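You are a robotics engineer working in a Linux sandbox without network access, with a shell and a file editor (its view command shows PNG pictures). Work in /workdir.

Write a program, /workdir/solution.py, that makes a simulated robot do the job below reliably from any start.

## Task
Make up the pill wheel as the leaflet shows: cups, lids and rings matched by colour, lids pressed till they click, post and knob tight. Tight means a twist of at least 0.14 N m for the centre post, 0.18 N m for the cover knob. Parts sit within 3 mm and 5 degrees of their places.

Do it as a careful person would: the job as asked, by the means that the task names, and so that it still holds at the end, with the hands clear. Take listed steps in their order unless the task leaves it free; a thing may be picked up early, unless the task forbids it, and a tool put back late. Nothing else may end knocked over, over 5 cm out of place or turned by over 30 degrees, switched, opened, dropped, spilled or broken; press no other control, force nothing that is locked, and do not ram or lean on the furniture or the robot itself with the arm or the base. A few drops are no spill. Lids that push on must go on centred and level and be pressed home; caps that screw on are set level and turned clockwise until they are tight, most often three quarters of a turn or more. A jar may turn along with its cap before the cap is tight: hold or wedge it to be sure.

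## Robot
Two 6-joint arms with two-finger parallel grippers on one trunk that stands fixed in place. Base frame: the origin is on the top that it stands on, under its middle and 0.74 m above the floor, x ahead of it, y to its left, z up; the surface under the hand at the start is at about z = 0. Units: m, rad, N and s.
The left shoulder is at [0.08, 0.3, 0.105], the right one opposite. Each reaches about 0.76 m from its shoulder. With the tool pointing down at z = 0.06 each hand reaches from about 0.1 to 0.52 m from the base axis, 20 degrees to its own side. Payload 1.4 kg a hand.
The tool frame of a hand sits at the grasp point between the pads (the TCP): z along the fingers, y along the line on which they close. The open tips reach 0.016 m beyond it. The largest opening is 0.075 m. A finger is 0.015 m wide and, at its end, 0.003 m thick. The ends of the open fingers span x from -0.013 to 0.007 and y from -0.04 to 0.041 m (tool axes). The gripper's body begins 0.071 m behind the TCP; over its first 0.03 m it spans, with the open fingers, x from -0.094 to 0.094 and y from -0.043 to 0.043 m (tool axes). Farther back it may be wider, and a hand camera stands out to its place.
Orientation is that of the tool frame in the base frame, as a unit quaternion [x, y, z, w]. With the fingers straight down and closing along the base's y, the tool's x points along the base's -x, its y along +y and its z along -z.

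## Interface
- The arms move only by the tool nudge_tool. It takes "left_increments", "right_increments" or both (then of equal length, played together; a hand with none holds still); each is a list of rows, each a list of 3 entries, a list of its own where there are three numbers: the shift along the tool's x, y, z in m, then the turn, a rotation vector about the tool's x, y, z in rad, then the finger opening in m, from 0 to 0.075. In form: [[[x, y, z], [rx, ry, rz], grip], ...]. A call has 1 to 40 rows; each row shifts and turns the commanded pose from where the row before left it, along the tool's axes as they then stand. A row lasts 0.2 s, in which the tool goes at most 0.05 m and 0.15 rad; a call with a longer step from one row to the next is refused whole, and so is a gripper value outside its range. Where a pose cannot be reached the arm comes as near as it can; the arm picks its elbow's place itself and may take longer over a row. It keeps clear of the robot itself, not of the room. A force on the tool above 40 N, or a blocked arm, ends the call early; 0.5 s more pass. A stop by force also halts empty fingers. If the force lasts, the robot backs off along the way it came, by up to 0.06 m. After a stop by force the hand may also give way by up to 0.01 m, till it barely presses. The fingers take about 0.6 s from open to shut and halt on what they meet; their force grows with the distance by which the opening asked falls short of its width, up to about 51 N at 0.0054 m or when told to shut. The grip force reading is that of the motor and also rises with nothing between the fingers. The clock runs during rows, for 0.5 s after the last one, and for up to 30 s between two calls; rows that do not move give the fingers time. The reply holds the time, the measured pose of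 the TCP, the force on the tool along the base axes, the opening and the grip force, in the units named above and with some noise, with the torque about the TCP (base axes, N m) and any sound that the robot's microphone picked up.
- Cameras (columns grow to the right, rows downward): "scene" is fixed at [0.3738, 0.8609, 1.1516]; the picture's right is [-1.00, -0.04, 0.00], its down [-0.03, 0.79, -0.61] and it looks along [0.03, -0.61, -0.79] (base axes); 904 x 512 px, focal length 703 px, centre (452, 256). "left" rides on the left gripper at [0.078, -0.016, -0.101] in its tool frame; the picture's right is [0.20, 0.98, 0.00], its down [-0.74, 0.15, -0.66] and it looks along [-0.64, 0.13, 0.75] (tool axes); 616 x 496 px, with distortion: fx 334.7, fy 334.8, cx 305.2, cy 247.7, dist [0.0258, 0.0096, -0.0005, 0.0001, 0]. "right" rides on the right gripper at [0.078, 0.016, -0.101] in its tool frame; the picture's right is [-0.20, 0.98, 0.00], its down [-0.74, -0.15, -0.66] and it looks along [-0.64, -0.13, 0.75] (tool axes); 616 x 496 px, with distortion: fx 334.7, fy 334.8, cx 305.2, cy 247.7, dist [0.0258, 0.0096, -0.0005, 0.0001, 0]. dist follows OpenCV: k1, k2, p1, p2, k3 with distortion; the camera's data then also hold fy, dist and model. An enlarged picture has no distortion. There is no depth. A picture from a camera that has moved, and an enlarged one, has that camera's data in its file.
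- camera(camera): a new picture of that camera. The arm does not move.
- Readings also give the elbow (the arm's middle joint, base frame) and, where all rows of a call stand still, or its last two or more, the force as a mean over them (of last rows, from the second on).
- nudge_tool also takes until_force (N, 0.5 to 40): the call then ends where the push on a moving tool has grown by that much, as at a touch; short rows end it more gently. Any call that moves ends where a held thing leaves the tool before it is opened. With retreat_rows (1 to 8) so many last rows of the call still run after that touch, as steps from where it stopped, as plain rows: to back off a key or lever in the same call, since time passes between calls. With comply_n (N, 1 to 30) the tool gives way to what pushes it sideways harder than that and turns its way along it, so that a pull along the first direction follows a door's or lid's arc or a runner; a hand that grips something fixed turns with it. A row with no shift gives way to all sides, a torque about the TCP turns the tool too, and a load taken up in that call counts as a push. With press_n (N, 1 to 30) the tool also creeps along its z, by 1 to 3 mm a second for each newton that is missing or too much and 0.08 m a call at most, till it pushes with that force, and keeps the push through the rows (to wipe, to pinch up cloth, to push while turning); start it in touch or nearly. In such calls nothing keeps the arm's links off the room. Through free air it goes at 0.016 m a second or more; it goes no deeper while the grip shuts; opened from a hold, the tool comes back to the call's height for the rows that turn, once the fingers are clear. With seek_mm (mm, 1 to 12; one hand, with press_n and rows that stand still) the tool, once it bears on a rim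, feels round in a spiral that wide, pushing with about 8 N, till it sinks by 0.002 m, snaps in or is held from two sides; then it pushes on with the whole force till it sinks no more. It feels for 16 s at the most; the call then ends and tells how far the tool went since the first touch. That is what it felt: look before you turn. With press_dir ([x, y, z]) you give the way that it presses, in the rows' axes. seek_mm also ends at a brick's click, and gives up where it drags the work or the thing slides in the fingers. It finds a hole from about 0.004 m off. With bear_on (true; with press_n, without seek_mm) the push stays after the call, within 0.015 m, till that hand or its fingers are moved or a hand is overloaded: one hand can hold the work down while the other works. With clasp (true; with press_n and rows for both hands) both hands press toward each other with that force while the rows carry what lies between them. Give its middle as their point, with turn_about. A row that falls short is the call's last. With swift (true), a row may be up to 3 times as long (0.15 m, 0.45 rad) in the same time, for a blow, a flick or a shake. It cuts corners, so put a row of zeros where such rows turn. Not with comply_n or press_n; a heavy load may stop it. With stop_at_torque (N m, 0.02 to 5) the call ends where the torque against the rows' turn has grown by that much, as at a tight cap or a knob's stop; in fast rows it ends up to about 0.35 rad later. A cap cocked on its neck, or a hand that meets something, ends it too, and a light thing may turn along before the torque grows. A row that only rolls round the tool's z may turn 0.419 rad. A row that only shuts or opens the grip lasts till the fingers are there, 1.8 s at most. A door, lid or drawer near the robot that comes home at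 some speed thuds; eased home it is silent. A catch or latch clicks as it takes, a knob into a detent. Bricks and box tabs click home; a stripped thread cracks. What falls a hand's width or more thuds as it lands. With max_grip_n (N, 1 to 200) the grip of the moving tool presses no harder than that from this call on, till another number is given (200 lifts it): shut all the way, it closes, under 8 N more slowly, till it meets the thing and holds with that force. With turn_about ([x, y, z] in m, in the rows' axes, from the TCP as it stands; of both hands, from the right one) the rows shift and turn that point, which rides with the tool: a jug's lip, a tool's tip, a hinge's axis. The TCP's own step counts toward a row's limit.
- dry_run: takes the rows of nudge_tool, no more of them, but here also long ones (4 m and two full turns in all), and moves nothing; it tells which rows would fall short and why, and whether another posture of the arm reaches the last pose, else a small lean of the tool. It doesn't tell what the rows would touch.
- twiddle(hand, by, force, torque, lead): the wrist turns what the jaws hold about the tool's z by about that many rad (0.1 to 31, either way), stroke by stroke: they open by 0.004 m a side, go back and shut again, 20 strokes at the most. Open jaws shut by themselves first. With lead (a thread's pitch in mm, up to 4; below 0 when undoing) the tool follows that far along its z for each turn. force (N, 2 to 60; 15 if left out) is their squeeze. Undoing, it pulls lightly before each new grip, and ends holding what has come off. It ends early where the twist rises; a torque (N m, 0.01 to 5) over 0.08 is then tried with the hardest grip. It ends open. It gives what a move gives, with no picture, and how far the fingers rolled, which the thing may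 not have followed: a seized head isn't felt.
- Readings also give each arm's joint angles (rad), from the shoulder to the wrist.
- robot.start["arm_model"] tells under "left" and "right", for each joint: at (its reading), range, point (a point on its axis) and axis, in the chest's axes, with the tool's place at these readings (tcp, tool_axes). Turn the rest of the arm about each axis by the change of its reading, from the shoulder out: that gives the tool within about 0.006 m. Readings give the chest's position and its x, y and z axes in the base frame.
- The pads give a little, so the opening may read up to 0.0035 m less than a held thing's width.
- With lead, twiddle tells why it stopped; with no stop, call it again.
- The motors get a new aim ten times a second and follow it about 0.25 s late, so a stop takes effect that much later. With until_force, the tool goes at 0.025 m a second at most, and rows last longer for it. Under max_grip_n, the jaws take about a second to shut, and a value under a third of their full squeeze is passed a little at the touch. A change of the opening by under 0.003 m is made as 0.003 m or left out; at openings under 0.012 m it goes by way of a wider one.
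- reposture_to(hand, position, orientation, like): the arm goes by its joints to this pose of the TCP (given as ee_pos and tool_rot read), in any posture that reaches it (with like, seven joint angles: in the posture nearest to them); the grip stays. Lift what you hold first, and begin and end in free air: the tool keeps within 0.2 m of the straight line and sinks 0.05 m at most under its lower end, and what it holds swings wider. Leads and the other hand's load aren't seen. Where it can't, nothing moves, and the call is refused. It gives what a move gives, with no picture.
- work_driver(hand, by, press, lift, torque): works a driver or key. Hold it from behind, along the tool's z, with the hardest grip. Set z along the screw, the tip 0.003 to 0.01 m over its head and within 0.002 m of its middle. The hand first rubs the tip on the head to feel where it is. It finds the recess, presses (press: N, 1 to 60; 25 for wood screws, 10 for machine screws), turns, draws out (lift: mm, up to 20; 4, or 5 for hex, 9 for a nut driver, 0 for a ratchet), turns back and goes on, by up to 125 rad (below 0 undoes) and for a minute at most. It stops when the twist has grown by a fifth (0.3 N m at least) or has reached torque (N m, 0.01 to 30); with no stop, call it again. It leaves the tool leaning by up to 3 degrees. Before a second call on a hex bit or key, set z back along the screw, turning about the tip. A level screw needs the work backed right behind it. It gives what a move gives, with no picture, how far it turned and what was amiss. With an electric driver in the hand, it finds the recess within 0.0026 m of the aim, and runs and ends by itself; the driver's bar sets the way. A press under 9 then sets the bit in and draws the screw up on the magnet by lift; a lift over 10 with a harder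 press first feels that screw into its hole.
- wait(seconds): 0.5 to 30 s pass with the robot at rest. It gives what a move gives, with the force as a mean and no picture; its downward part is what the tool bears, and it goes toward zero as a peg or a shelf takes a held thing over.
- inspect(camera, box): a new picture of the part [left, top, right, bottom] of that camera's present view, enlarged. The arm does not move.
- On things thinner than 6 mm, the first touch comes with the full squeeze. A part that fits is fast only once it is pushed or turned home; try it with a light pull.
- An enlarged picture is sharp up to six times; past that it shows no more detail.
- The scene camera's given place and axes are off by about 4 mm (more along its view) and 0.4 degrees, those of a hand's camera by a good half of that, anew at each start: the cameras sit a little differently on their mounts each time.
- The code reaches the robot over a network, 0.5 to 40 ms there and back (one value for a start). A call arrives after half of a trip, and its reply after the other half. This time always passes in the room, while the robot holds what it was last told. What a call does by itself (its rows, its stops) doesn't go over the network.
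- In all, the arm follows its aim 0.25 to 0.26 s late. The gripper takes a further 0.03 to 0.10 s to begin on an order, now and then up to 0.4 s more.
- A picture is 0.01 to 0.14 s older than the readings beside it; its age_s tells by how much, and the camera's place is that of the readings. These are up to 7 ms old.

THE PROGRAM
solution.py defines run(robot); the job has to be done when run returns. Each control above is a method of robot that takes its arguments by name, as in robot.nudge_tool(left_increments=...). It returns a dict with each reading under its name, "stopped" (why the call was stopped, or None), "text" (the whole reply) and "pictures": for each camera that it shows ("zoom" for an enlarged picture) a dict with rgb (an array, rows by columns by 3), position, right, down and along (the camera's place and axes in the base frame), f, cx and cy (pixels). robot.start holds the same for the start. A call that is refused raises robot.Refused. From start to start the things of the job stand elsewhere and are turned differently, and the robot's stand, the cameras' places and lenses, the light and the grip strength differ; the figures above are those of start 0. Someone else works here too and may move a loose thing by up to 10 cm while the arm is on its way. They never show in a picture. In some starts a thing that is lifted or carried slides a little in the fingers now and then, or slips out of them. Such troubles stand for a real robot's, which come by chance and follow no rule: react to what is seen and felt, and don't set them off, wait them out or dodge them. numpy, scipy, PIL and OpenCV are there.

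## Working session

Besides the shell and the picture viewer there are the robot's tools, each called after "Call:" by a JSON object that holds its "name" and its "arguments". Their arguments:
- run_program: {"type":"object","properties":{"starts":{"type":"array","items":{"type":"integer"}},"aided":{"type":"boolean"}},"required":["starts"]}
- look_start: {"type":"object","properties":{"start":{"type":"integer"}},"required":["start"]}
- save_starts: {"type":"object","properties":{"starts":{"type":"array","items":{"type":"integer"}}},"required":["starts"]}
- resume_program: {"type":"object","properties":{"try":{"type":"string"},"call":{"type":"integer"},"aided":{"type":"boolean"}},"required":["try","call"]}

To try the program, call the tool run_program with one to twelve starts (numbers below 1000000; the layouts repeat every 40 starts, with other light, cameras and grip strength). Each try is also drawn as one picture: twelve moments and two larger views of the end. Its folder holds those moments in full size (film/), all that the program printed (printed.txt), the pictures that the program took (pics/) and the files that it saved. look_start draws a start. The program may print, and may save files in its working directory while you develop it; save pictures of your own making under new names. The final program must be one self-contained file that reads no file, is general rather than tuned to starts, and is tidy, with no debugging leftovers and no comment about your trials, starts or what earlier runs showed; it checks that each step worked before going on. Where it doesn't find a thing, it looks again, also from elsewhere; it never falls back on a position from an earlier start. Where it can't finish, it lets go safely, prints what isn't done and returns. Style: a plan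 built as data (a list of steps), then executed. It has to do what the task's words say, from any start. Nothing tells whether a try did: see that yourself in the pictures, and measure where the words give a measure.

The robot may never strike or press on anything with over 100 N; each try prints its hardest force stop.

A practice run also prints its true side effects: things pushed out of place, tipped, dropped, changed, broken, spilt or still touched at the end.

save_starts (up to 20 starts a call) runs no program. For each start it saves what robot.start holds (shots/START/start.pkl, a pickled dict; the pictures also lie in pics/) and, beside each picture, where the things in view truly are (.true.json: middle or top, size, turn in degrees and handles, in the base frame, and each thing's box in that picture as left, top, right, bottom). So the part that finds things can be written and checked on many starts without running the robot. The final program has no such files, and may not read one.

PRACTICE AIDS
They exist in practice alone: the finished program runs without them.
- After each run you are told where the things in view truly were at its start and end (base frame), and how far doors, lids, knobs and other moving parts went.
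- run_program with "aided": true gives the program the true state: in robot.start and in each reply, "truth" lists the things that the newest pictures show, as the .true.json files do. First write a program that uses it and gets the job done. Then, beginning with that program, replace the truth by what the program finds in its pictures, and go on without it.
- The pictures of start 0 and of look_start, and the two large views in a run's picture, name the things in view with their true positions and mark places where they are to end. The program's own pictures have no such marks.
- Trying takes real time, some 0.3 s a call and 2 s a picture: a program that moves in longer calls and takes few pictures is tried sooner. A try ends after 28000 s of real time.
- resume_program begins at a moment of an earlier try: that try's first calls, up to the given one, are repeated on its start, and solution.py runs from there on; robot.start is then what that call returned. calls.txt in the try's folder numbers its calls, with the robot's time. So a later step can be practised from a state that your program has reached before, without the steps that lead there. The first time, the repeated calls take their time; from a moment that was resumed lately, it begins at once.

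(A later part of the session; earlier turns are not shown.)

Call:
{"name": "run_program", "arguments": {"starts": [5023,5027,5028,5030,5032,5034,5035,5037,5038,5025,5031,5004]}}

```text
start 5023: the program ran to its end; ended at 1632 s after 1325 calls; force stops 0; side effects: none; picture: runs/063_start5023/film.png
truly, at the start (base frame, m): pill wheel base middle [0.344, 0.129, 0.013], turned -132.0 degrees; red pill cup middle [0.542, 0.122, 0.014], turned 61.0 degrees; orange pill cup middle [0.487, 0.218, 0.014], turned 89.0 degrees; yellow pill cup middle [0.668, 0.344, 0.014], turned -75.0 degrees; green pill cup middle [0.678, 0.444, 0.014], turned 34.0 degrees; blue pill cup middle [0.402, 0.343, 0.014], turned 58.0 degrees; purple pill cup middle [0.554, 0.312, 0.014], turned -69.0 degrees; pink pill cup middle [0.36, 0.399, 0.014], turned -11.0 degrees; clear cover middle [0.746, 0.156, 0.029], turned -94.0 degrees; red cup lid middle [0.144, -0.057, 0.006], turned 152.0 degrees; orange cup lid middle [0.214, -0.076, 0.006], turned -105.0 degrees; yellow cup lid middle [0.199, 0.007, 0.006], turned -137.0 degrees; green cup lid middle [0.205, -0.213, 0.006], turned 91.0 degrees; blue cup lid middle [0.1, -0.172, 0.006], turned -14.0 degrees; purple cup lid middle [0.142, 0.072, 0.006], turned 167.0 degrees; pink cup lid middle [0.295, -0.042, 0.006], turned -40.0 degrees
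truly, at the end (base frame, m): pill wheel base middle [0.3, 0.204, 0.013], turned -131.0 degrees; red pill cup middle [0.256, 0.242, 0.028], turned 122.0 degrees; orange pill cup middle [0.303, 0.261, 0.028], turned 91.0 degrees; yellow pill cup middle [0.347, 0.237, 0.028], turned -113.0 degrees; green pill cup middle [0.355, 0.188, 0.028], turned -6.0 degrees; purple pill cup middle [0.272, 0.152, 0.028], turned 2.0 degrees; pink pill cup middle [0.243, 0.193, 0.028], turned -100.0 degrees; clear cover middle [0.299, 0.204, 0.045], turned -61.0 degrees; red cup lid middle [0.256, 0.242, 0.042], turned -97.0 degrees; orange cup lid middle [0.303, 0.261, 0.042], turned -44.0 degrees; yellow cup lid middle [0.347, 0.237, 0.042], turned -87.0 degrees; green cup lid middle [0.355, 0.188, 0.042], turned -179.0 degrees; blue cup lid middle [0.323, 0.15, 0.042], turned -72.0 degrees; purple cup lid middle [0.272, 0.152, 0.042], turned -152.0 degrees; pink cup lid middle [0.243, 0.193, 0.042], turned -49.0 degrees; centre post middle [0.3, 0.204, 0.048], turned 114.0 degrees
set the yellow lid on: the yellow lid does not go into its place
The pill wheel is made up.

start 5027: the program ran to its end; ended at 1576 s after 1214 calls; force stops 0; side effects: none; picture: runs/063_start5027/film.png
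truly, at the start (base frame, m): pill wheel base middle [0.333, 0.143, 0.013], turned -91.0 degrees; red pill cup middle [0.387, 0.321, 0.014], turned -77.0 degrees; orange pill cup middle [0.319, 0.4, 0.014], turned -24.0 degrees; yellow pill cup middle [0.396, 0.498, 0.014], turned 142.0 degrees; green pill cup middle [0.337, 0.57, 0.014], turned -164.0 degrees; blue pill cup middle [0.321, 0.309, 0.014], turned 111.0 degrees; purple pill cup middle [0.429, 0.399, 0.014], turned -13.0 degrees; pink pill cup middle [0.204, 0.429, 0.014], turned 64.0 degrees; clear cover middle [0.568, 0.464, 0.029], turned -79.0 degrees; red cup lid middle [0.343, -0.188, 0.006], turned 57.0 degrees; orange cup lid middle [0.387, -0.087, 0.006], turned -159.0 degrees; yellow cup lid middle [0.188, 0.053, 0.006], turned -78.0 degrees; green cup lid middle [0.439, -0.258, 0.006], turned -81.0 degrees; blue cup lid middle [0.233, -0.202, 0.006], turned 6.0 degrees; purple cup lid middle [0.324, -0.095, 0.006], turned -69.0 degrees; pink cup lid middle [0.262, -0.018, 0.006], turned 42.0 degrees
truly, at the end (base frame, m): pill wheel base middle [0.336, 0.143, 0.013], turned -102.0 degrees; red pill cup middle [0.28, 0.155, 0.028], turned -168.0 degrees; orange pill cup middle [0.31, 0.195, 0.028], turned -96.0 degrees; yellow pill cup middle [0.361, 0.196, 0.028], turned 89.0 degrees; green pill cup middle [0.392, 0.157, 0.028], turned 134.0 degrees; blue pill cup middle [0.383, 0.108, 0.028], turned 77.0 degrees; purple pill cup middle [0.338, 0.085, 0.028], turned -75.0 degrees; pink pill cup middle [0.292, 0.106, 0.028], turned -19.0 degrees; clear cover middle [0.335, 0.143, 0.045], turned 148.0 degrees; red cup lid middle [0.28, 0.155, 0.042], turned 134.0 degrees; orange cup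 lid middle [0.31, 0.195, 0.042], turned -122.0 degrees; yellow cup lid middle [0.361, 0.196, 0.042], turned -30.0 degrees; green cup lid middle [0.392, 0.157, 0.042], turned -4.0 degrees; blue cup lid middle [0.383, 0.108, 0.042], turned 64.0 degrees; purple cup lid middle [0.338, 0.085, 0.042], turned -150.0 degrees; pink cup lid middle [0.292, 0.106, 0.042], turned 60.0 degrees
set the post on: the fingers missed the post
The pill wheel is made up.

start 5028: the program ran to its end; ended at 1617 s after 753 calls; force stops 0; side effects: none; picture: runs/063_start5028/film.png
truly, at the start (base frame, m): pill wheel base middle [0.334, 0.147, 0.013], turned -88.0 degrees; red pill cup middle [0.378, 0.312, 0.014], turned -95.0 degrees; orange pill cup middle [0.298, 0.359, 0.014], turned -29.0 degrees; yellow pill cup middle [0.329, 0.439, 0.014], turned -161.0 degrees; green pill cup middle [0.254, 0.597, 0.014], turned -166.0 degrees; blue pill cup middle [0.193, 0.238, 0.014], turned -172.0 degrees; purple pill cup middle [0.433, 0.381, 0.014], turned -87.0 degrees; pink pill cup middle [0.418, 0.468, 0.014], turned 128.0 degrees; clear cover middle [0.571, 0.278, 0.029], turned 166.0 degrees; red cup lid middle [0.361, -0.186, 0.006], turned -77.0 degrees; orange cup lid middle [0.406, -0.116, 0.006], turned 7.0 degrees; yellow cup lid middle [0.282, -0.012, 0.006], turned -110.0 degrees; green cup lid middle [0.404, -0.326, 0.006], turned -55.0 degrees; blue cup lid middle [0.301, -0.28, 0.006], turned -35.0 degrees; purple cup lid middle [0.203, -0.008, 0.006], turned -63.0 degrees; pink cup lid middle [0.299, -0.081, 0.006], turned -71.0 degrees
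truly, at the end (base frame, m): pill wheel base middle [0.294, 0.116, 0.013], turned -89.0 degrees; red pill cup middle [0.378, 0.312, 0.014], turned -95.0 degrees; orange pill cup middle [0.298, 0.359, 0.014], turned -29.0 degrees; yellow pill cup middle [0.329, 0.439, 0.014], turned -161.0 degrees; green pill cup middle [0.254, 0.597, 0.014], turned -166.0 degrees; blue pill cup middle [0.193, 0.238, 0.014], turned -172.0 degrees; purple pill cup middle [0.433, 0.381, 0.014], turned -87.0 degrees; pink pill cup middle [0.418, 0.468, 0.014], turned 128.0 degrees; clear cover middle [0.571, 0.278, 0.029], turned 166.0 degrees; red cup lid middle [0.361, -0.186, 0.006], turned -77.0 degrees; orange cup lid middle [0.406, -0.116, 0.006], turned 7.0 degrees; yellow cup lid middle [0.282, -0.012, 0.006], turned -110.0 degrees; green cup lid middle [0.404, -0.326, 0.006], turned -55.0 degrees; blue cup lid middle [0.301, -0.28, 0.006], turned -35.0 degrees; purple cup lid middle [0.203, -0.008, 0.006], turned -63.0 degrees; pink cup lid middle [0.299, -0.081, 0.006], turned -71.0 degrees
calibrate the left arm: the left arm could not be calibrated
set the post on: the post is not where it was
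set the post on: the post is not where it was
set the post on: the post is not where it was
set the post on: the post is not where it was
set the post on: the post is not where it was
set the post on: the post is not where it was
Not done: set the post on, screw the post tight, put the blue cup in its ring, put the orange cup in its ring, put the yellow cup in its ring, put the green cup in its ring, put the red cup in its ring, put the purple cup in its ring, put the pink cup in its ring, set the purple lid on, press the purple lid home, set the yellow lid on, press the yellow lid home, set the pink lid on, press the pink lid home, set the orange lid on, press the orange lid home, set the red lid on, press the red lid home, set the blue lid on, press the blue lid home, set the green lid on, press the green lid home, put the cover on, set the knob on, screw the knob tight

start 5030: the program ran to its end; ended at 1442 s after 1163 calls; force stops 0; side effects: none; picture: runs/063_start5030/film.png
truly, at the start (base frame, m): pill wheel base middle [0.303, 0.326, 0.013], turned -90.0 degrees; red pill cup middle [0.273, 0.512, 0.014], turned 15.0 degrees; orange pill cup middle [0.099, 0.531, 0.014], turned 122.0 degrees; yellow pill cup middle [0.325, 0.691, 0.014], turned -71.0 degrees; green pill cup middle [0.14, 0.662, 0.014], turned -141.0 degrees; blue pill cup middle [0.143, 0.361, 0.014], turned 162.0 degrees; purple pill cup middle [0.363, 0.518, 0.014], turned -104.0 degrees; pink pill cup middle [0.192, 0.522, 0.014], turned -35.0 degrees; clear cover middle [0.563, 0.522, 0.029], turned 149.0 degrees; red cup lid middle [0.212, -0.045, 0.006], turned 56.0 degrees; orange cup lid middle [0.441, 0.102, 0.006], turned 162.0 degrees; yellow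 cup lid middle [0.259, 0.169, 0.006], turned -124.0 degrees; purple cup lid middle [0.08, 0.113, 0.006], turned -116.0 degrees; pink cup lid middle [0.36, 0.102, 0.006], turned -71.0 degrees; centre post middle [0.456, 0.204, 0.013], turned 126.0 degrees; cover knob middle [0.448, 0.034, 0.009], turned -34.0 degrees
truly, at the end (base frame, m): pill wheel base middle [0.307, 0.324, 0.013], turned -90.0 degrees; red pill cup middle [0.249, 0.323, 0.028], turned 48.0 degrees; orange pill cup middle [0.271, 0.369, 0.028], turned 65.0 degrees; yellow pill cup middle [0.319, 0.38, 0.028], turned -169.0 degrees; green pill cup middle [0.358, 0.349, 0.028], turned 151.0 degrees; blue pill cup middle [0.359, 0.298, 0.028], turned 84.0 degrees; pink pill cup middle [0.271, 0.278, 0.028], turned -114.0 degrees; clear cover middle [0.306, 0.323, 0.045], turned -168.0 degrees; red cup lid middle [0.249, 0.323, 0.042], turned 132.0 degrees; orange cup lid middle [0.271, 0.369, 0.042], turned -156.0 degrees; yellow cup lid middle [0.319, 0.38, 0.042], turned -72.0 degrees; green cup lid middle [0.358, 0.349, 0.042], turned 41.0 degrees; blue cup lid middle [0.359, 0.298, 0.042], turned 106.0 degrees; purple cup lid middle [0.32, 0.267, 0.042], turned -54.0 degrees; pink cup lid middle [0.271, 0.278, 0.042], turned -58.0 degrees; centre post middle [0.307, 0.324, 0.048], turned 89.0 degrees
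set the knob on: the knob has slid in the fingers
The pill wheel is made up.

start 5032: the program ran to its end; ended at 1371 s after 1067 calls; force stops 0; side effects: none; picture: runs/063_start5032/film.png
truly, at the start (base frame, m): pill wheel base middle [0.26, 0.35, 0.013], turned -90.0 degrees; orange pill cup middle [0.319, 0.514, 0.014], turned 59.0 degrees; yellow pill cup middle [0.222, 0.675, 0.014], turned -28.0 degrees; green pill cup middle [0.061, 0.639, 0.014], turned -118.0 degrees; blue pill cup middle [0.105, 0.433, 0.014], turned 131.0 degrees; pink pill cup middle [0.246, 0.577, 0.014], turned -84.0 degrees; clear cover middle [0.506, 0.646, 0.029], turned -61.0 degrees; red cup lid middle [0.105, 0.09, 0.006], turned 41.0 degrees; orange cup lid middle [0.301, 0.088, 0.006], turned 154.0 degrees; yellow cup lid middle [0.236, 0.199, 0.006], turned 141.0 degrees; green cup lid middle [0.35, -0.116, 0.006], turned -24.0 degrees; blue cup lid middle [0.263, -0.012, 0.006], turned 97.0 degrees; purple cup lid middle [0.12, 0.195, 0.006], turned -57.0 degrees; pink cup lid middle [0.219, 0.127, 0.006], turned -86.0 degrees; centre post middle [0.403, 0.292, 0.034], turned -2.0 degrees; cover knob middle [0.4, 0.149, 0.009], turned -142.0 degrees
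truly, at the end (base frame, m): pill wheel base middle [0.258, 0.347, 0.013], turned -84.0 degrees; red pill cup middle [0.201, 0.341, 0.028], turned 70.0 degrees; orange pill cup middle [0.218, 0.388, 0.028], turned 48.0 degrees; yellow pill cup middle [0.265, 0.404, 0.028], turned -45.0 degrees; green pill cup middle [0.307, 0.377, 0.028], turned 175.0 degrees; blue pill cup middle [0.313, 0.327, 0.028], turned 34.0 degrees; purple pill cup middle [0.277, 0.292, 0.028], turned -64.0 degrees; pink pill cup middle [0.228, 0.298, 0.028], turned -170.0 degrees; clear cover middle [0.258, 0.347, 0.045], turned -80.0 degrees; red cup lid middle [0.201, 0.341, 0.042], turned -178.0 degrees; orange cup lid middle [0.218, 0.388, 0.042], turned -134.0 degrees; yellow cup lid middle [0.265, 0.404, 0.042], turned -156.0 degrees; green cup lid middle [0.307, 0.377, 0.042], turned 170.0 degrees; blue cup lid middle [0.313, 0.327, 0.042], turned 160.0 degrees; purple cup lid middle [0.277, 0.292, 0.042], turned -43.0 degrees; pink cup lid middle [0.228, 0.298, 0.042], turned -63.0 degrees
The pill wheel is made up.

start 5034: the program ran to its end; ended at 1806 s after 1421 calls; force stops 0; side effects: none; picture: runs/063_start5034/film.png
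truly, at the start (base frame, m): pill wheel base middle [0.267, 0.142, 0.013], turned 177.0 degrees; red pill cup middle [0.468, 0.311, 0.014], turned 109.0 degrees; orange pill cup middle [0.179, 0.334, 0.014], turned -178.0 degrees; yellow pill cup middle [0.474, 0.478, 0.014], turned 142.0 degrees; green pill cup middle [0.388, 0.567, 0.014], turned -57.0 degrees; blue pill cup middle [0.302, 0.323, 0.014], turned 176.0 degrees; purple pill cup middle [0.283, 0.384, 0.014], turned -153.0 degrees; pink pill cup middle [0.346, 0.384, 0.014], turned 2.0 degrees; clear cover middle [0.655, 0.354, 0.029], turned -103.0 degrees; red cup lid middle [0.405, -0.103, 0.006], turned -120.0 degrees; orange cup lid middle [0.363, -0.168, 0.006], turned -140.0 degrees; yellow cup lid middle [0.339, -0.077, 0.006], turned 142.0 degrees; green cup lid middle [0.46, -0.268, 0.006], turned -34.0 degrees; pink cup lid middle [0.482, 0.013, 0.006], turned 103.0 degrees; centre post middle [0.449, 0.094, 0.013], turned -88.0 degrees; cover knob middle [0.487, -0.048, 0.009], turned -147.0 degrees
truly, at the end (base frame, m): pill wheel base middle [0.272, 0.138, 0.013], turned 171.0 degrees; red pill cup middle [0.281, 0.195, 0.028], turned 85.0 degrees; orange pill cup middle [0.322, 0.167, 0.028], turned 143.0 degrees; yellow pill cup middle [0.326, 0.117, 0.028], turned 69.0 degrees; green pill cup middle [0.289, 0.082, 0.028], turned -150.0 degrees; blue pill cup middle [0.24, 0.09, 0.028], turned 120.0 degrees; purple pill cup middle [0.214, 0.134, 0.028], turned 33.0 degrees; pink pill cup middle [0.233, 0.181, 0.028], turned -50.0 degrees; clear cover middle [0.272, 0.138, 0.045], turned -174.0 degrees; red cup lid middle [0.281, 0.195, 0.042], turned -72.0 degrees; orange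 cup lid middle [0.322, 0.167, 0.042], turned -83.0 degrees; yellow cup lid middle [0.326, 0.117, 0.042], turned 109.0 degrees; green cup lid middle [0.289, 0.082, 0.042], turned 23.0 degrees; blue cup lid middle [0.24, 0.09, 0.042], turned -174.0 degrees; purple cup lid middle [0.214, 0.134, 0.042], turned 60.0 degrees; pink cup lid middle [0.233, 0.181, 0.042], turned -10.0 degrees
put the orange cup in its ring: the orange cup is not where it was
set the orange lid on: the orange lid is not where it was
set the pink lid on: the pink lid is not where it was
set the blue lid on: the blue lid has to be taken another way
The pill wheel is made up.

start 5035: the program ran to its end; ended at 1396 s after 1132 calls; force stops 0; side effects: none; picture: runs/063_start5035/film.png
truly, at the start (base frame, m): pill wheel base middle [0.31, 0.3, 0.013], turned -90.0 degrees; red pill cup middle [0.364, 0.506, 0.014], turned -75.0 degrees; yellow pill cup middle [0.489, 0.641, 0.014], turned 31.0 degrees; green pill cup middle [0.305, 0.675, 0.014], turned -36.0 degrees; blue pill cup middle [0.275, 0.447, 0.014], turned 177.0 degrees; purple pill cup middle [0.403, 0.599, 0.014], turned -16.0 degrees; pink pill cup middle [0.158, 0.506, 0.014], turned 127.0 degrees; clear cover middle [0.53, 0.472, 0.029], turned 3.0 degrees; red cup lid middle [0.104, 0.112, 0.006], turned -145.0 degrees; orange cup lid middle [0.37, 0.011, 0.006], turned 89.0 degrees; yellow cup lid middle [0.222, 0.116, 0.006], turned 86.0 degrees; green cup lid middle [0.282, -0.007, 0.006], turned -66.0 degrees; blue cup lid middle [0.181, 0.049, 0.006], turned -135.0 degrees; purple cup lid middle [0.285, 0.094, 0.006], turned -97.0 degrees; pink cup lid middle [0.37, 0.09, 0.006],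 turned -73.0 degrees; centre post middle [0.454, 0.163, 0.013], turned -77.0 degrees
truly, at the end (base frame, m): pill wheel base middle [0.311, 0.299, 0.013], turned -87.0 degrees; red pill cup middle [0.254, 0.296, 0.028], turned -170.0 degrees; orange pill cup middle [0.273, 0.343, 0.028], turned -105.0 degrees; yellow pill cup middle [0.321, 0.357, 0.028], turned -17.0 degrees; green pill cup middle [0.362, 0.327, 0.028], turned -84.0 degrees; blue pill cup middle [0.365, 0.277, 0.028], turned 139.0 degrees; purple pill cup middle [0.328, 0.244, 0.028], turned -36.0 degrees; pink pill cup middle [0.278, 0.252, 0.028], turned 29.0 degrees; clear cover middle [0.311, 0.299, 0.045], turned -22.0 degrees; red cup lid middle [0.254, 0.296, 0.042], turned -84.0 degrees; orange cup lid middle [0.273, 0.343, 0.042], turned 160.0 degrees; yellow cup lid middle [0.321, 0.357, 0.042], turned 148.0 degrees; green cup lid middle [0.362, 0.327, 0.042], turned -4.0 degrees; blue cup lid middle [0.365, 0.277, 0.042], turned -72.0 degrees; purple cup lid middle [0.328, 0.244, 0.042], turned -65.0 degrees; pink cup lid middle [0.278, 0.252, 0.042], turned -62.0 degrees
put the orange cup in its ring: the orange cup is not where it was
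The pill wheel is made up.

start 5037: the program ran to its end; ended at 1427 s after 1155 calls; force stops 0; side effects: none; picture: runs/063_start5037/film.png
truly, at the start (base frame, m): pill wheel base middle [0.38, 0.184, 0.013], turned -136.0 degrees; red pill cup middle [0.488, 0.294, 0.014], turned -16.0 degrees; orange pill cup middle [0.545, 0.226, 0.014], turned -63.0 degrees; yellow pill cup middle [0.586, 0.348, 0.014], turned -62.0 degrees; blue pill cup middle [0.468, 0.367, 0.014], turned 6.0 degrees; purple pill cup middle [0.632, 0.392, 0.014], turned 95.0 degrees; pink pill cup middle [0.451, 0.462, 0.014], turned -16.0 degrees; clear cover middle [0.716, 0.154, 0.029], turned -35.0 degrees; red cup lid middle [0.227, 0.045, 0.006], turned 40.0 degrees; orange cup lid middle [0.279, -0.046, 0.006], turned -141.0 degrees; yellow cup lid middle [0.253, 0.102, 0.006], turned -135.0 degrees; green cup lid middle [0.197, -0.107, 0.006], turned -12.0 degrees; blue cup lid middle [0.144, 0.071, 0.006], turned -100.0 degrees; purple cup lid middle [0.148, 0.166, 0.006], turned 49.0 degrees; pink cup lid middle [0.314, 0.03, 0.006], turned -139.0 degrees; centre post middle [0.406, -0.013, 0.013], turned 172.0 degrees
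truly, at the end (base frame, m): pill wheel base middle [0.39, 0.183, 0.013], turned -151.0 degrees; red pill cup middle [0.362, 0.234, 0.028], turned 6.0 degrees; orange pill cup middle [0.413, 0.237, 0.028], turned 38.0 degrees; yellow pill cup middle [0.445, 0.199, 0.028], turned -88.0 degrees; green pill cup middle [0.437, 0.149, 0.028], turned 124.0 degrees; blue pill cup middle [0.393, 0.125, 0.028], turned -42.0 degrees; purple pill cup middle [0.347, 0.144, 0.028], turned 34.0 degrees; pink pill cup middle [0.333, 0.193, 0.028], turned -56.0 degrees; clear cover middle [0.389, 0.184, 0.045], turned -8.0 degrees; red cup lid middle [0.362, 0.234, 0.042], turned 112.0 degrees; orange cup lid middle [0.413, 0.237, 0.042], turned -99.0 degrees; yellow cup lid middle [0.445, 0.199, 0.042], turned -125.0 degrees; green cup lid middle [0.437, 0.149, 0.042], turned 29.0 degrees; blue cup lid middle [0.393, 0.125, 0.042], turned -77.0 degrees; purple cup lid middle [0.347, 0.144, 0.042], turned 41.0 degrees; pink cup lid middle [0.333, 0.193, 0.042], turned -88.0 degrees
The pill wheel is made up.

start 5038: the program ran to its end; ended at 1473 s after 1227 calls; force stops 0; side effects: none; picture: runs/063_start5038/film.png
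truly, at the start (base frame, m): pill wheel base middle [0.236, 0.097, 0.013], turned 173.0 degrees; red pill cup middle [0.396, 0.28, 0.014], turned -25.0 degrees; orange pill cup middle [0.202, 0.311, 0.014], turned -112.0 degrees; yellow pill cup middle [0.426, 0.446, 0.014], turned -14.0 degrees; green pill cup middle [0.378, 0.559, 0.014], turned -175.0 degrees; blue pill cup middle [0.402, 0.188, 0.014], turned 15.0 degrees; purple pill cup middle [0.306, 0.245, 0.014], turned -17.0 degrees; pink pill cup middle [0.294, 0.517, 0.014], turned -81.0 degrees; clear cover middle [0.58, 0.411, 0.029], turned -93.0 degrees; red cup lid middle [0.288, -0.146, 0.006], turned -62.0 degrees; orange cup lid middle [0.381, -0.173, 0.006], turned 78.0 degrees; green cup lid middle [0.232, -0.232, 0.006], turned 54.0 degrees; blue cup lid middle [0.392, -0.29, 0.006], turned 29.0 degrees; purple cup lid middle [0.213, -0.073, 0.006], turned -110.0 degrees; pink cup lid middle [0.358, -0.103, 0.006], turned -85.0 degrees; centre post middle [0.46, -0.031, 0.013], turned 104.0 degrees
truly, at the end (base frame, m): pill wheel base middle [0.236, 0.095, 0.013], turned 173.0 degrees; red pill cup middle [0.243, 0.152, 0.028], turned -43.0 degrees; orange pill cup middle [0.285, 0.125, 0.028], turned 170.0 degrees; yellow pill cup middle [0.29, 0.075, 0.028], turned -84.0 degrees; green pill cup middle [0.254, 0.04, 0.028], turned 95.0 degrees; purple pill cup middle [0.178, 0.088, 0.028], turned -77.0 degrees; pink pill cup middle [0.195, 0.135, 0.028], turned -160.0 degrees; clear cover middle [0.235, 0.094, 0.045], turned -152.0 degrees; red cup lid middle [0.243, 0.152, 0.042], turned -129.0 degrees; orange cup lid middle [0.285, 0.125, 0.042], turned 108.0 degrees; yellow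 cup lid middle [0.29, 0.075, 0.042], turned -89.0 degrees; green cup lid middle [0.254, 0.04, 0.042], turned 115.0 degrees; blue cup lid middle [0.204, 0.045, 0.042], turned 68.0 degrees; purple cup lid middle [0.178, 0.088, 0.042], turned -109.0 degrees; pink cup lid middle [0.195, 0.135, 0.042], turned 166.0 degrees; centre post middle [0.236, 0.095, 0.048], turned 45.0 degrees
The pill wheel is made up.

start 5025: the program ran to its end; ended at 1470 s after 1215 calls; force stops 0; side effects: none; picture: runs/063_start5025/film.png
truly, at the start (base frame, m): pill wheel base middle [0.418, 0.124, 0.013], turned -138.0 degrees; red pill cup middle [0.599, 0.182, 0.014], turned -160.0 degrees; orange pill cup middle [0.454, 0.402, 0.014], turned 137.0 degrees; yellow pill cup middle [0.769, 0.323, 0.014], turned 30.0 degrees; blue pill cup middle [0.524, 0.272, 0.014], turned -55.0 degrees; purple pill cup middle [0.65, 0.297, 0.014], turned -71.0 degrees; pink pill cup middle [0.52, 0.471, 0.014], turned -135.0 degrees; clear cover middle [0.75, 0.02, 0.029], turned -40.0 degrees; red cup lid middle [0.213, 0.15, 0.006], turned -152.0 degrees; orange cup lid middle [0.153, -0.034, 0.006], turned -40.0 degrees; yellow cup lid middle [0.281, -0.042, 0.006], turned 152.0 degrees; green cup lid middle [0.192, -0.115, 0.006], turned 135.0 degrees; blue cup lid middle [0.102, -0.143, 0.006], turned 130.0 degrees; purple cup lid middle [0.254, 0.047, 0.006], turned 121.0 degrees; pink cup lid middle [0.316, 0.028, 0.006], turned -144.0 degrees; centre post middle [0.371, -0.058, 0.013], turned -67.0 degrees
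truly, at the end (base frame, m): pill wheel base middle [0.427, 0.127, 0.013], turned -148.0 degrees; red pill cup middle [0.396, 0.176, 0.028], turned -135.0 degrees; orange pill cup middle [0.446, 0.181, 0.028], turned 104.0 degrees; yellow pill cup middle [0.482, 0.146, 0.028], turned 6.0 degrees; green pill cup middle [0.476, 0.096, 0.028], turned 99.0 degrees; blue pill cup middle [0.433, 0.069, 0.028], turned -51.0 degrees; purple pill cup middle [0.386, 0.086, 0.028], turned -116.0 degrees; pink pill cup middle [0.369, 0.133, 0.028], turned 111.0 degrees; clear cover middle [0.428, 0.127, 0.045], turned 75.0 degrees; red cup lid middle [0.396, 0.176, 0.042], turned -155.0 degrees; orange cup lid middle [0.446, 0.181, 0.042], turned 76.0 degrees; yellow cup lid middle [0.482, 0.146, 0.042], turned -132.0 degrees; green cup lid middle [0.476, 0.096, 0.042], turned -110.0 degrees; blue cup lid middle [0.433, 0.069, 0.042], turned 115.0 degrees; purple cup lid middle [0.386, 0.086, 0.042], turned 134.0 degrees; pink cup lid middle [0.369, 0.133, 0.042], turned -179.0 degrees
The pill wheel is made up.

start 5031: the program ran to its end; ended at 1658 s after 1404 calls; force stops 0; side effects: none; picture: runs/063_start5031/film.png
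truly, at the start (base frame, m): pill wheel base middle [0.43, 0.146, 0.013], turned -141.0 degrees; red pill cup middle [0.603, 0.189, 0.014], turned 111.0 degrees; orange pill cup middle [0.354, 0.306, 0.014], turned 128.0 degrees; yellow pill cup middle [0.674, 0.366, 0.014], turned -71.0 degrees; green pill cup middle [0.488, 0.464, 0.014], turned 114.0 degrees; blue pill cup middle [0.474, 0.324, 0.014], turned -142.0 degrees; purple pill cup middle [0.573, 0.247, 0.014], turned 29.0 degrees; pink pill cup middle [0.564, 0.347, 0.014], turned 90.0 degrees; clear cover middle [0.786, 0.137, 0.029], turned -47.0 degrees; red cup lid middle [0.098, 0.05, 0.006], turned 128.0 degrees; orange cup lid middle [0.274, -0.099, 0.006], turned 54.0 degrees; yellow cup lid middle [0.258, 0.193, 0.006], turned 148.0 degrees; green cup lid middle [0.218, -0.171, 0.006], turned -156.0 degrees; blue cup lid middle [0.157, -0.2, 0.006], turned 79.0 degrees; purple cup lid middle [0.214, 0.078, 0.006], turned -78.0 degrees; pink cup lid middle [0.371, -0.121, 0.006], turned 153.0 degrees
truly, at the end (base frame, m): pill wheel base middle [0.436, 0.144, 0.013], turned -156.0 degrees; red pill cup middle [0.414, 0.197, 0.028], turned 138.0 degrees; orange pill cup middle [0.464, 0.195, 0.028], turned 85.0 degrees; yellow pill cup middle [0.494, 0.155, 0.028], turned -7.0 degrees; green pill cup middle [0.481, 0.106, 0.028], turned 88.0 degrees; blue pill cup middle [0.435, 0.086, 0.028], turned -176.0 degrees; purple pill cup middle [0.39, 0.109, 0.028], turned -33.0 degrees; pink pill cup middle [0.381, 0.159, 0.028], turned -36.0 degrees; clear cover middle [0.437, 0.143, 0.045], turned -62.0 degrees; red cup lid middle [0.414, 0.197, 0.042], turned 165.0 degrees; orange cup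 lid middle [0.464, 0.195, 0.042], turned 60.0 degrees; yellow cup lid middle [0.494, 0.155, 0.042], turned -127.0 degrees; green cup lid middle [0.481, 0.106, 0.042], turned -130.0 degrees; blue cup lid middle [0.435, 0.086, 0.042], turned -144.0 degrees; purple cup lid middle [0.39, 0.109, 0.042], turned -51.0 degrees; pink cup lid middle [0.381, 0.159, 0.042], turned 140.0 degrees
put the orange cup in its ring: the orange cup is not where it was
put the yellow cup in its ring: the hand does not get down to the yellow cup
The pill wheel is made up.

start 5004: the program ran to its end; ended at 1576 s after 1245 calls; force stops 0; side effects: none; picture: runs/063_start5004/film.png
truly, at the start (base frame, m): pill wheel base middle [0.377, 0.1, 0.013], turned -132.0 degrees; red pill cup middle [0.513, 0.178, 0.014], turned 15.0 degrees; orange pill cup middle [0.551, 0.295, 0.014], turned -42.0 degrees; yellow pill cup middle [0.593, 0.354, 0.014], turned -65.0 degrees; green pill cup middle [0.605, 0.481, 0.014], turned -67.0 degrees; blue pill cup middle [0.443, 0.279, 0.014], turned 54.0 degrees; purple pill cup middle [0.635, 0.211, 0.014], turned 103.0 degrees; pink pill cup middle [0.514, 0.418, 0.014], turned 55.0 degrees; clear cover middle [0.754, 0.102, 0.029], turned -133.0 degrees; orange cup lid middle [0.263, -0.166, 0.006], turned -94.0 degrees; yellow cup lid middle [0.269, -0.002, 0.006], turned -130.0 degrees; green cup lid middle [0.191, -0.14, 0.006], turned 158.0 degrees; blue cup lid middle [0.107, 0.024, 0.006], turned -5.0 degrees; purple cup lid middle [0.186, 0.153, 0.006], turned -28.0 degrees; pink cup lid middle [0.328, -0.049, 0.006], turned 140.0 degrees; centre post middle [0.44, -0.065, 0.013], turned 172.0 degrees
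truly, at the end (base frame, m): pill wheel base middle [0.382, 0.093, 0.013], turned -146.0 degrees; red pill cup middle [0.35, 0.141, 0.028], turned -59.0 degrees; orange pill cup middle [0.4, 0.148, 0.028], turned -31.0 degrees; yellow pill cup middle [0.436, 0.113, 0.028], turned -110.0 degrees; green pill cup middle [0.433, 0.063, 0.028], turned -163.0 degrees; blue pill cup middle [0.391, 0.036, 0.028], turned -31.0 degrees; pink pill cup middle [0.325, 0.098, 0.028], turned 141.0 degrees; clear cover middle [0.381, 0.093, 0.045], turned -98.0 degrees; red cup lid middle [0.35, 0.141, 0.042], turned -99.0 degrees; orange cup lid middle [0.4, 0.148, 0.042], turned -39.0 degrees; yellow cup lid middle [0.436, 0.113, 0.042], turned -5.0 degrees; green cup lid middle [0.433, 0.063, 0.042], turned 34.0 degrees; blue cup lid middle [0.391, 0.036, 0.042], turned -70.0 degrees; purple cup lid middle [0.343, 0.051, 0.042], turned -33.0 degrees; pink cup lid middle [0.325, 0.098, 0.042], turned 154.0 degrees; centre post middle [0.382, 0.093, 0.048], turned 178.0 degrees
put the orange cup in its ring: the orange cup is not where it was
The pill wheel is made up.
```

```bash
cd /workdir && cp solution.py old/solution_063.py && cp -r src old/src_063 && cat dev/ends.py && python dev/ends.py 063 && ls runs/063_start5028 && ls runs/063_start5028/pics | wc -l
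```

```text
import sys,glob
from PIL import Image,ImageDraw
import numpy as np
fs=sorted(glob.glob(f'runs/{sys.argv[1]}_start*/film.png'))
W,H=400,300; c=Image.new('RGB',(4*W,H*((len(fs)+3)//4)))
for i,f in enumerate(fs):
    im=Image.open(f).convert('RGB'); last=im.crop((960,410,1280,590))
    big=np.array(im.crop((0,620,640,980))).astype(int)
    m=(big[...,0]>200)&(big[...,1]<70)&(big[...,2]>200)
    ys,xs=np.nonzero(m); x,y=(np.median(xs)/2,np.median(ys)/2) if len(xs) else (160,90)
    t=last.crop((int(x-40),int(y-30),int(x+40),int(y+30))).resize((W,H),Image.LANCZOS)
    ImageDraw.Draw(t).text((4,4),f.split('/')[1],fill=(255,255,0)); c.paste(t,(i%4*W,i//4*H))
c.save('view/a.png')
calls.txt
film
film.png
pics
printed.txt
solution.py
926
```

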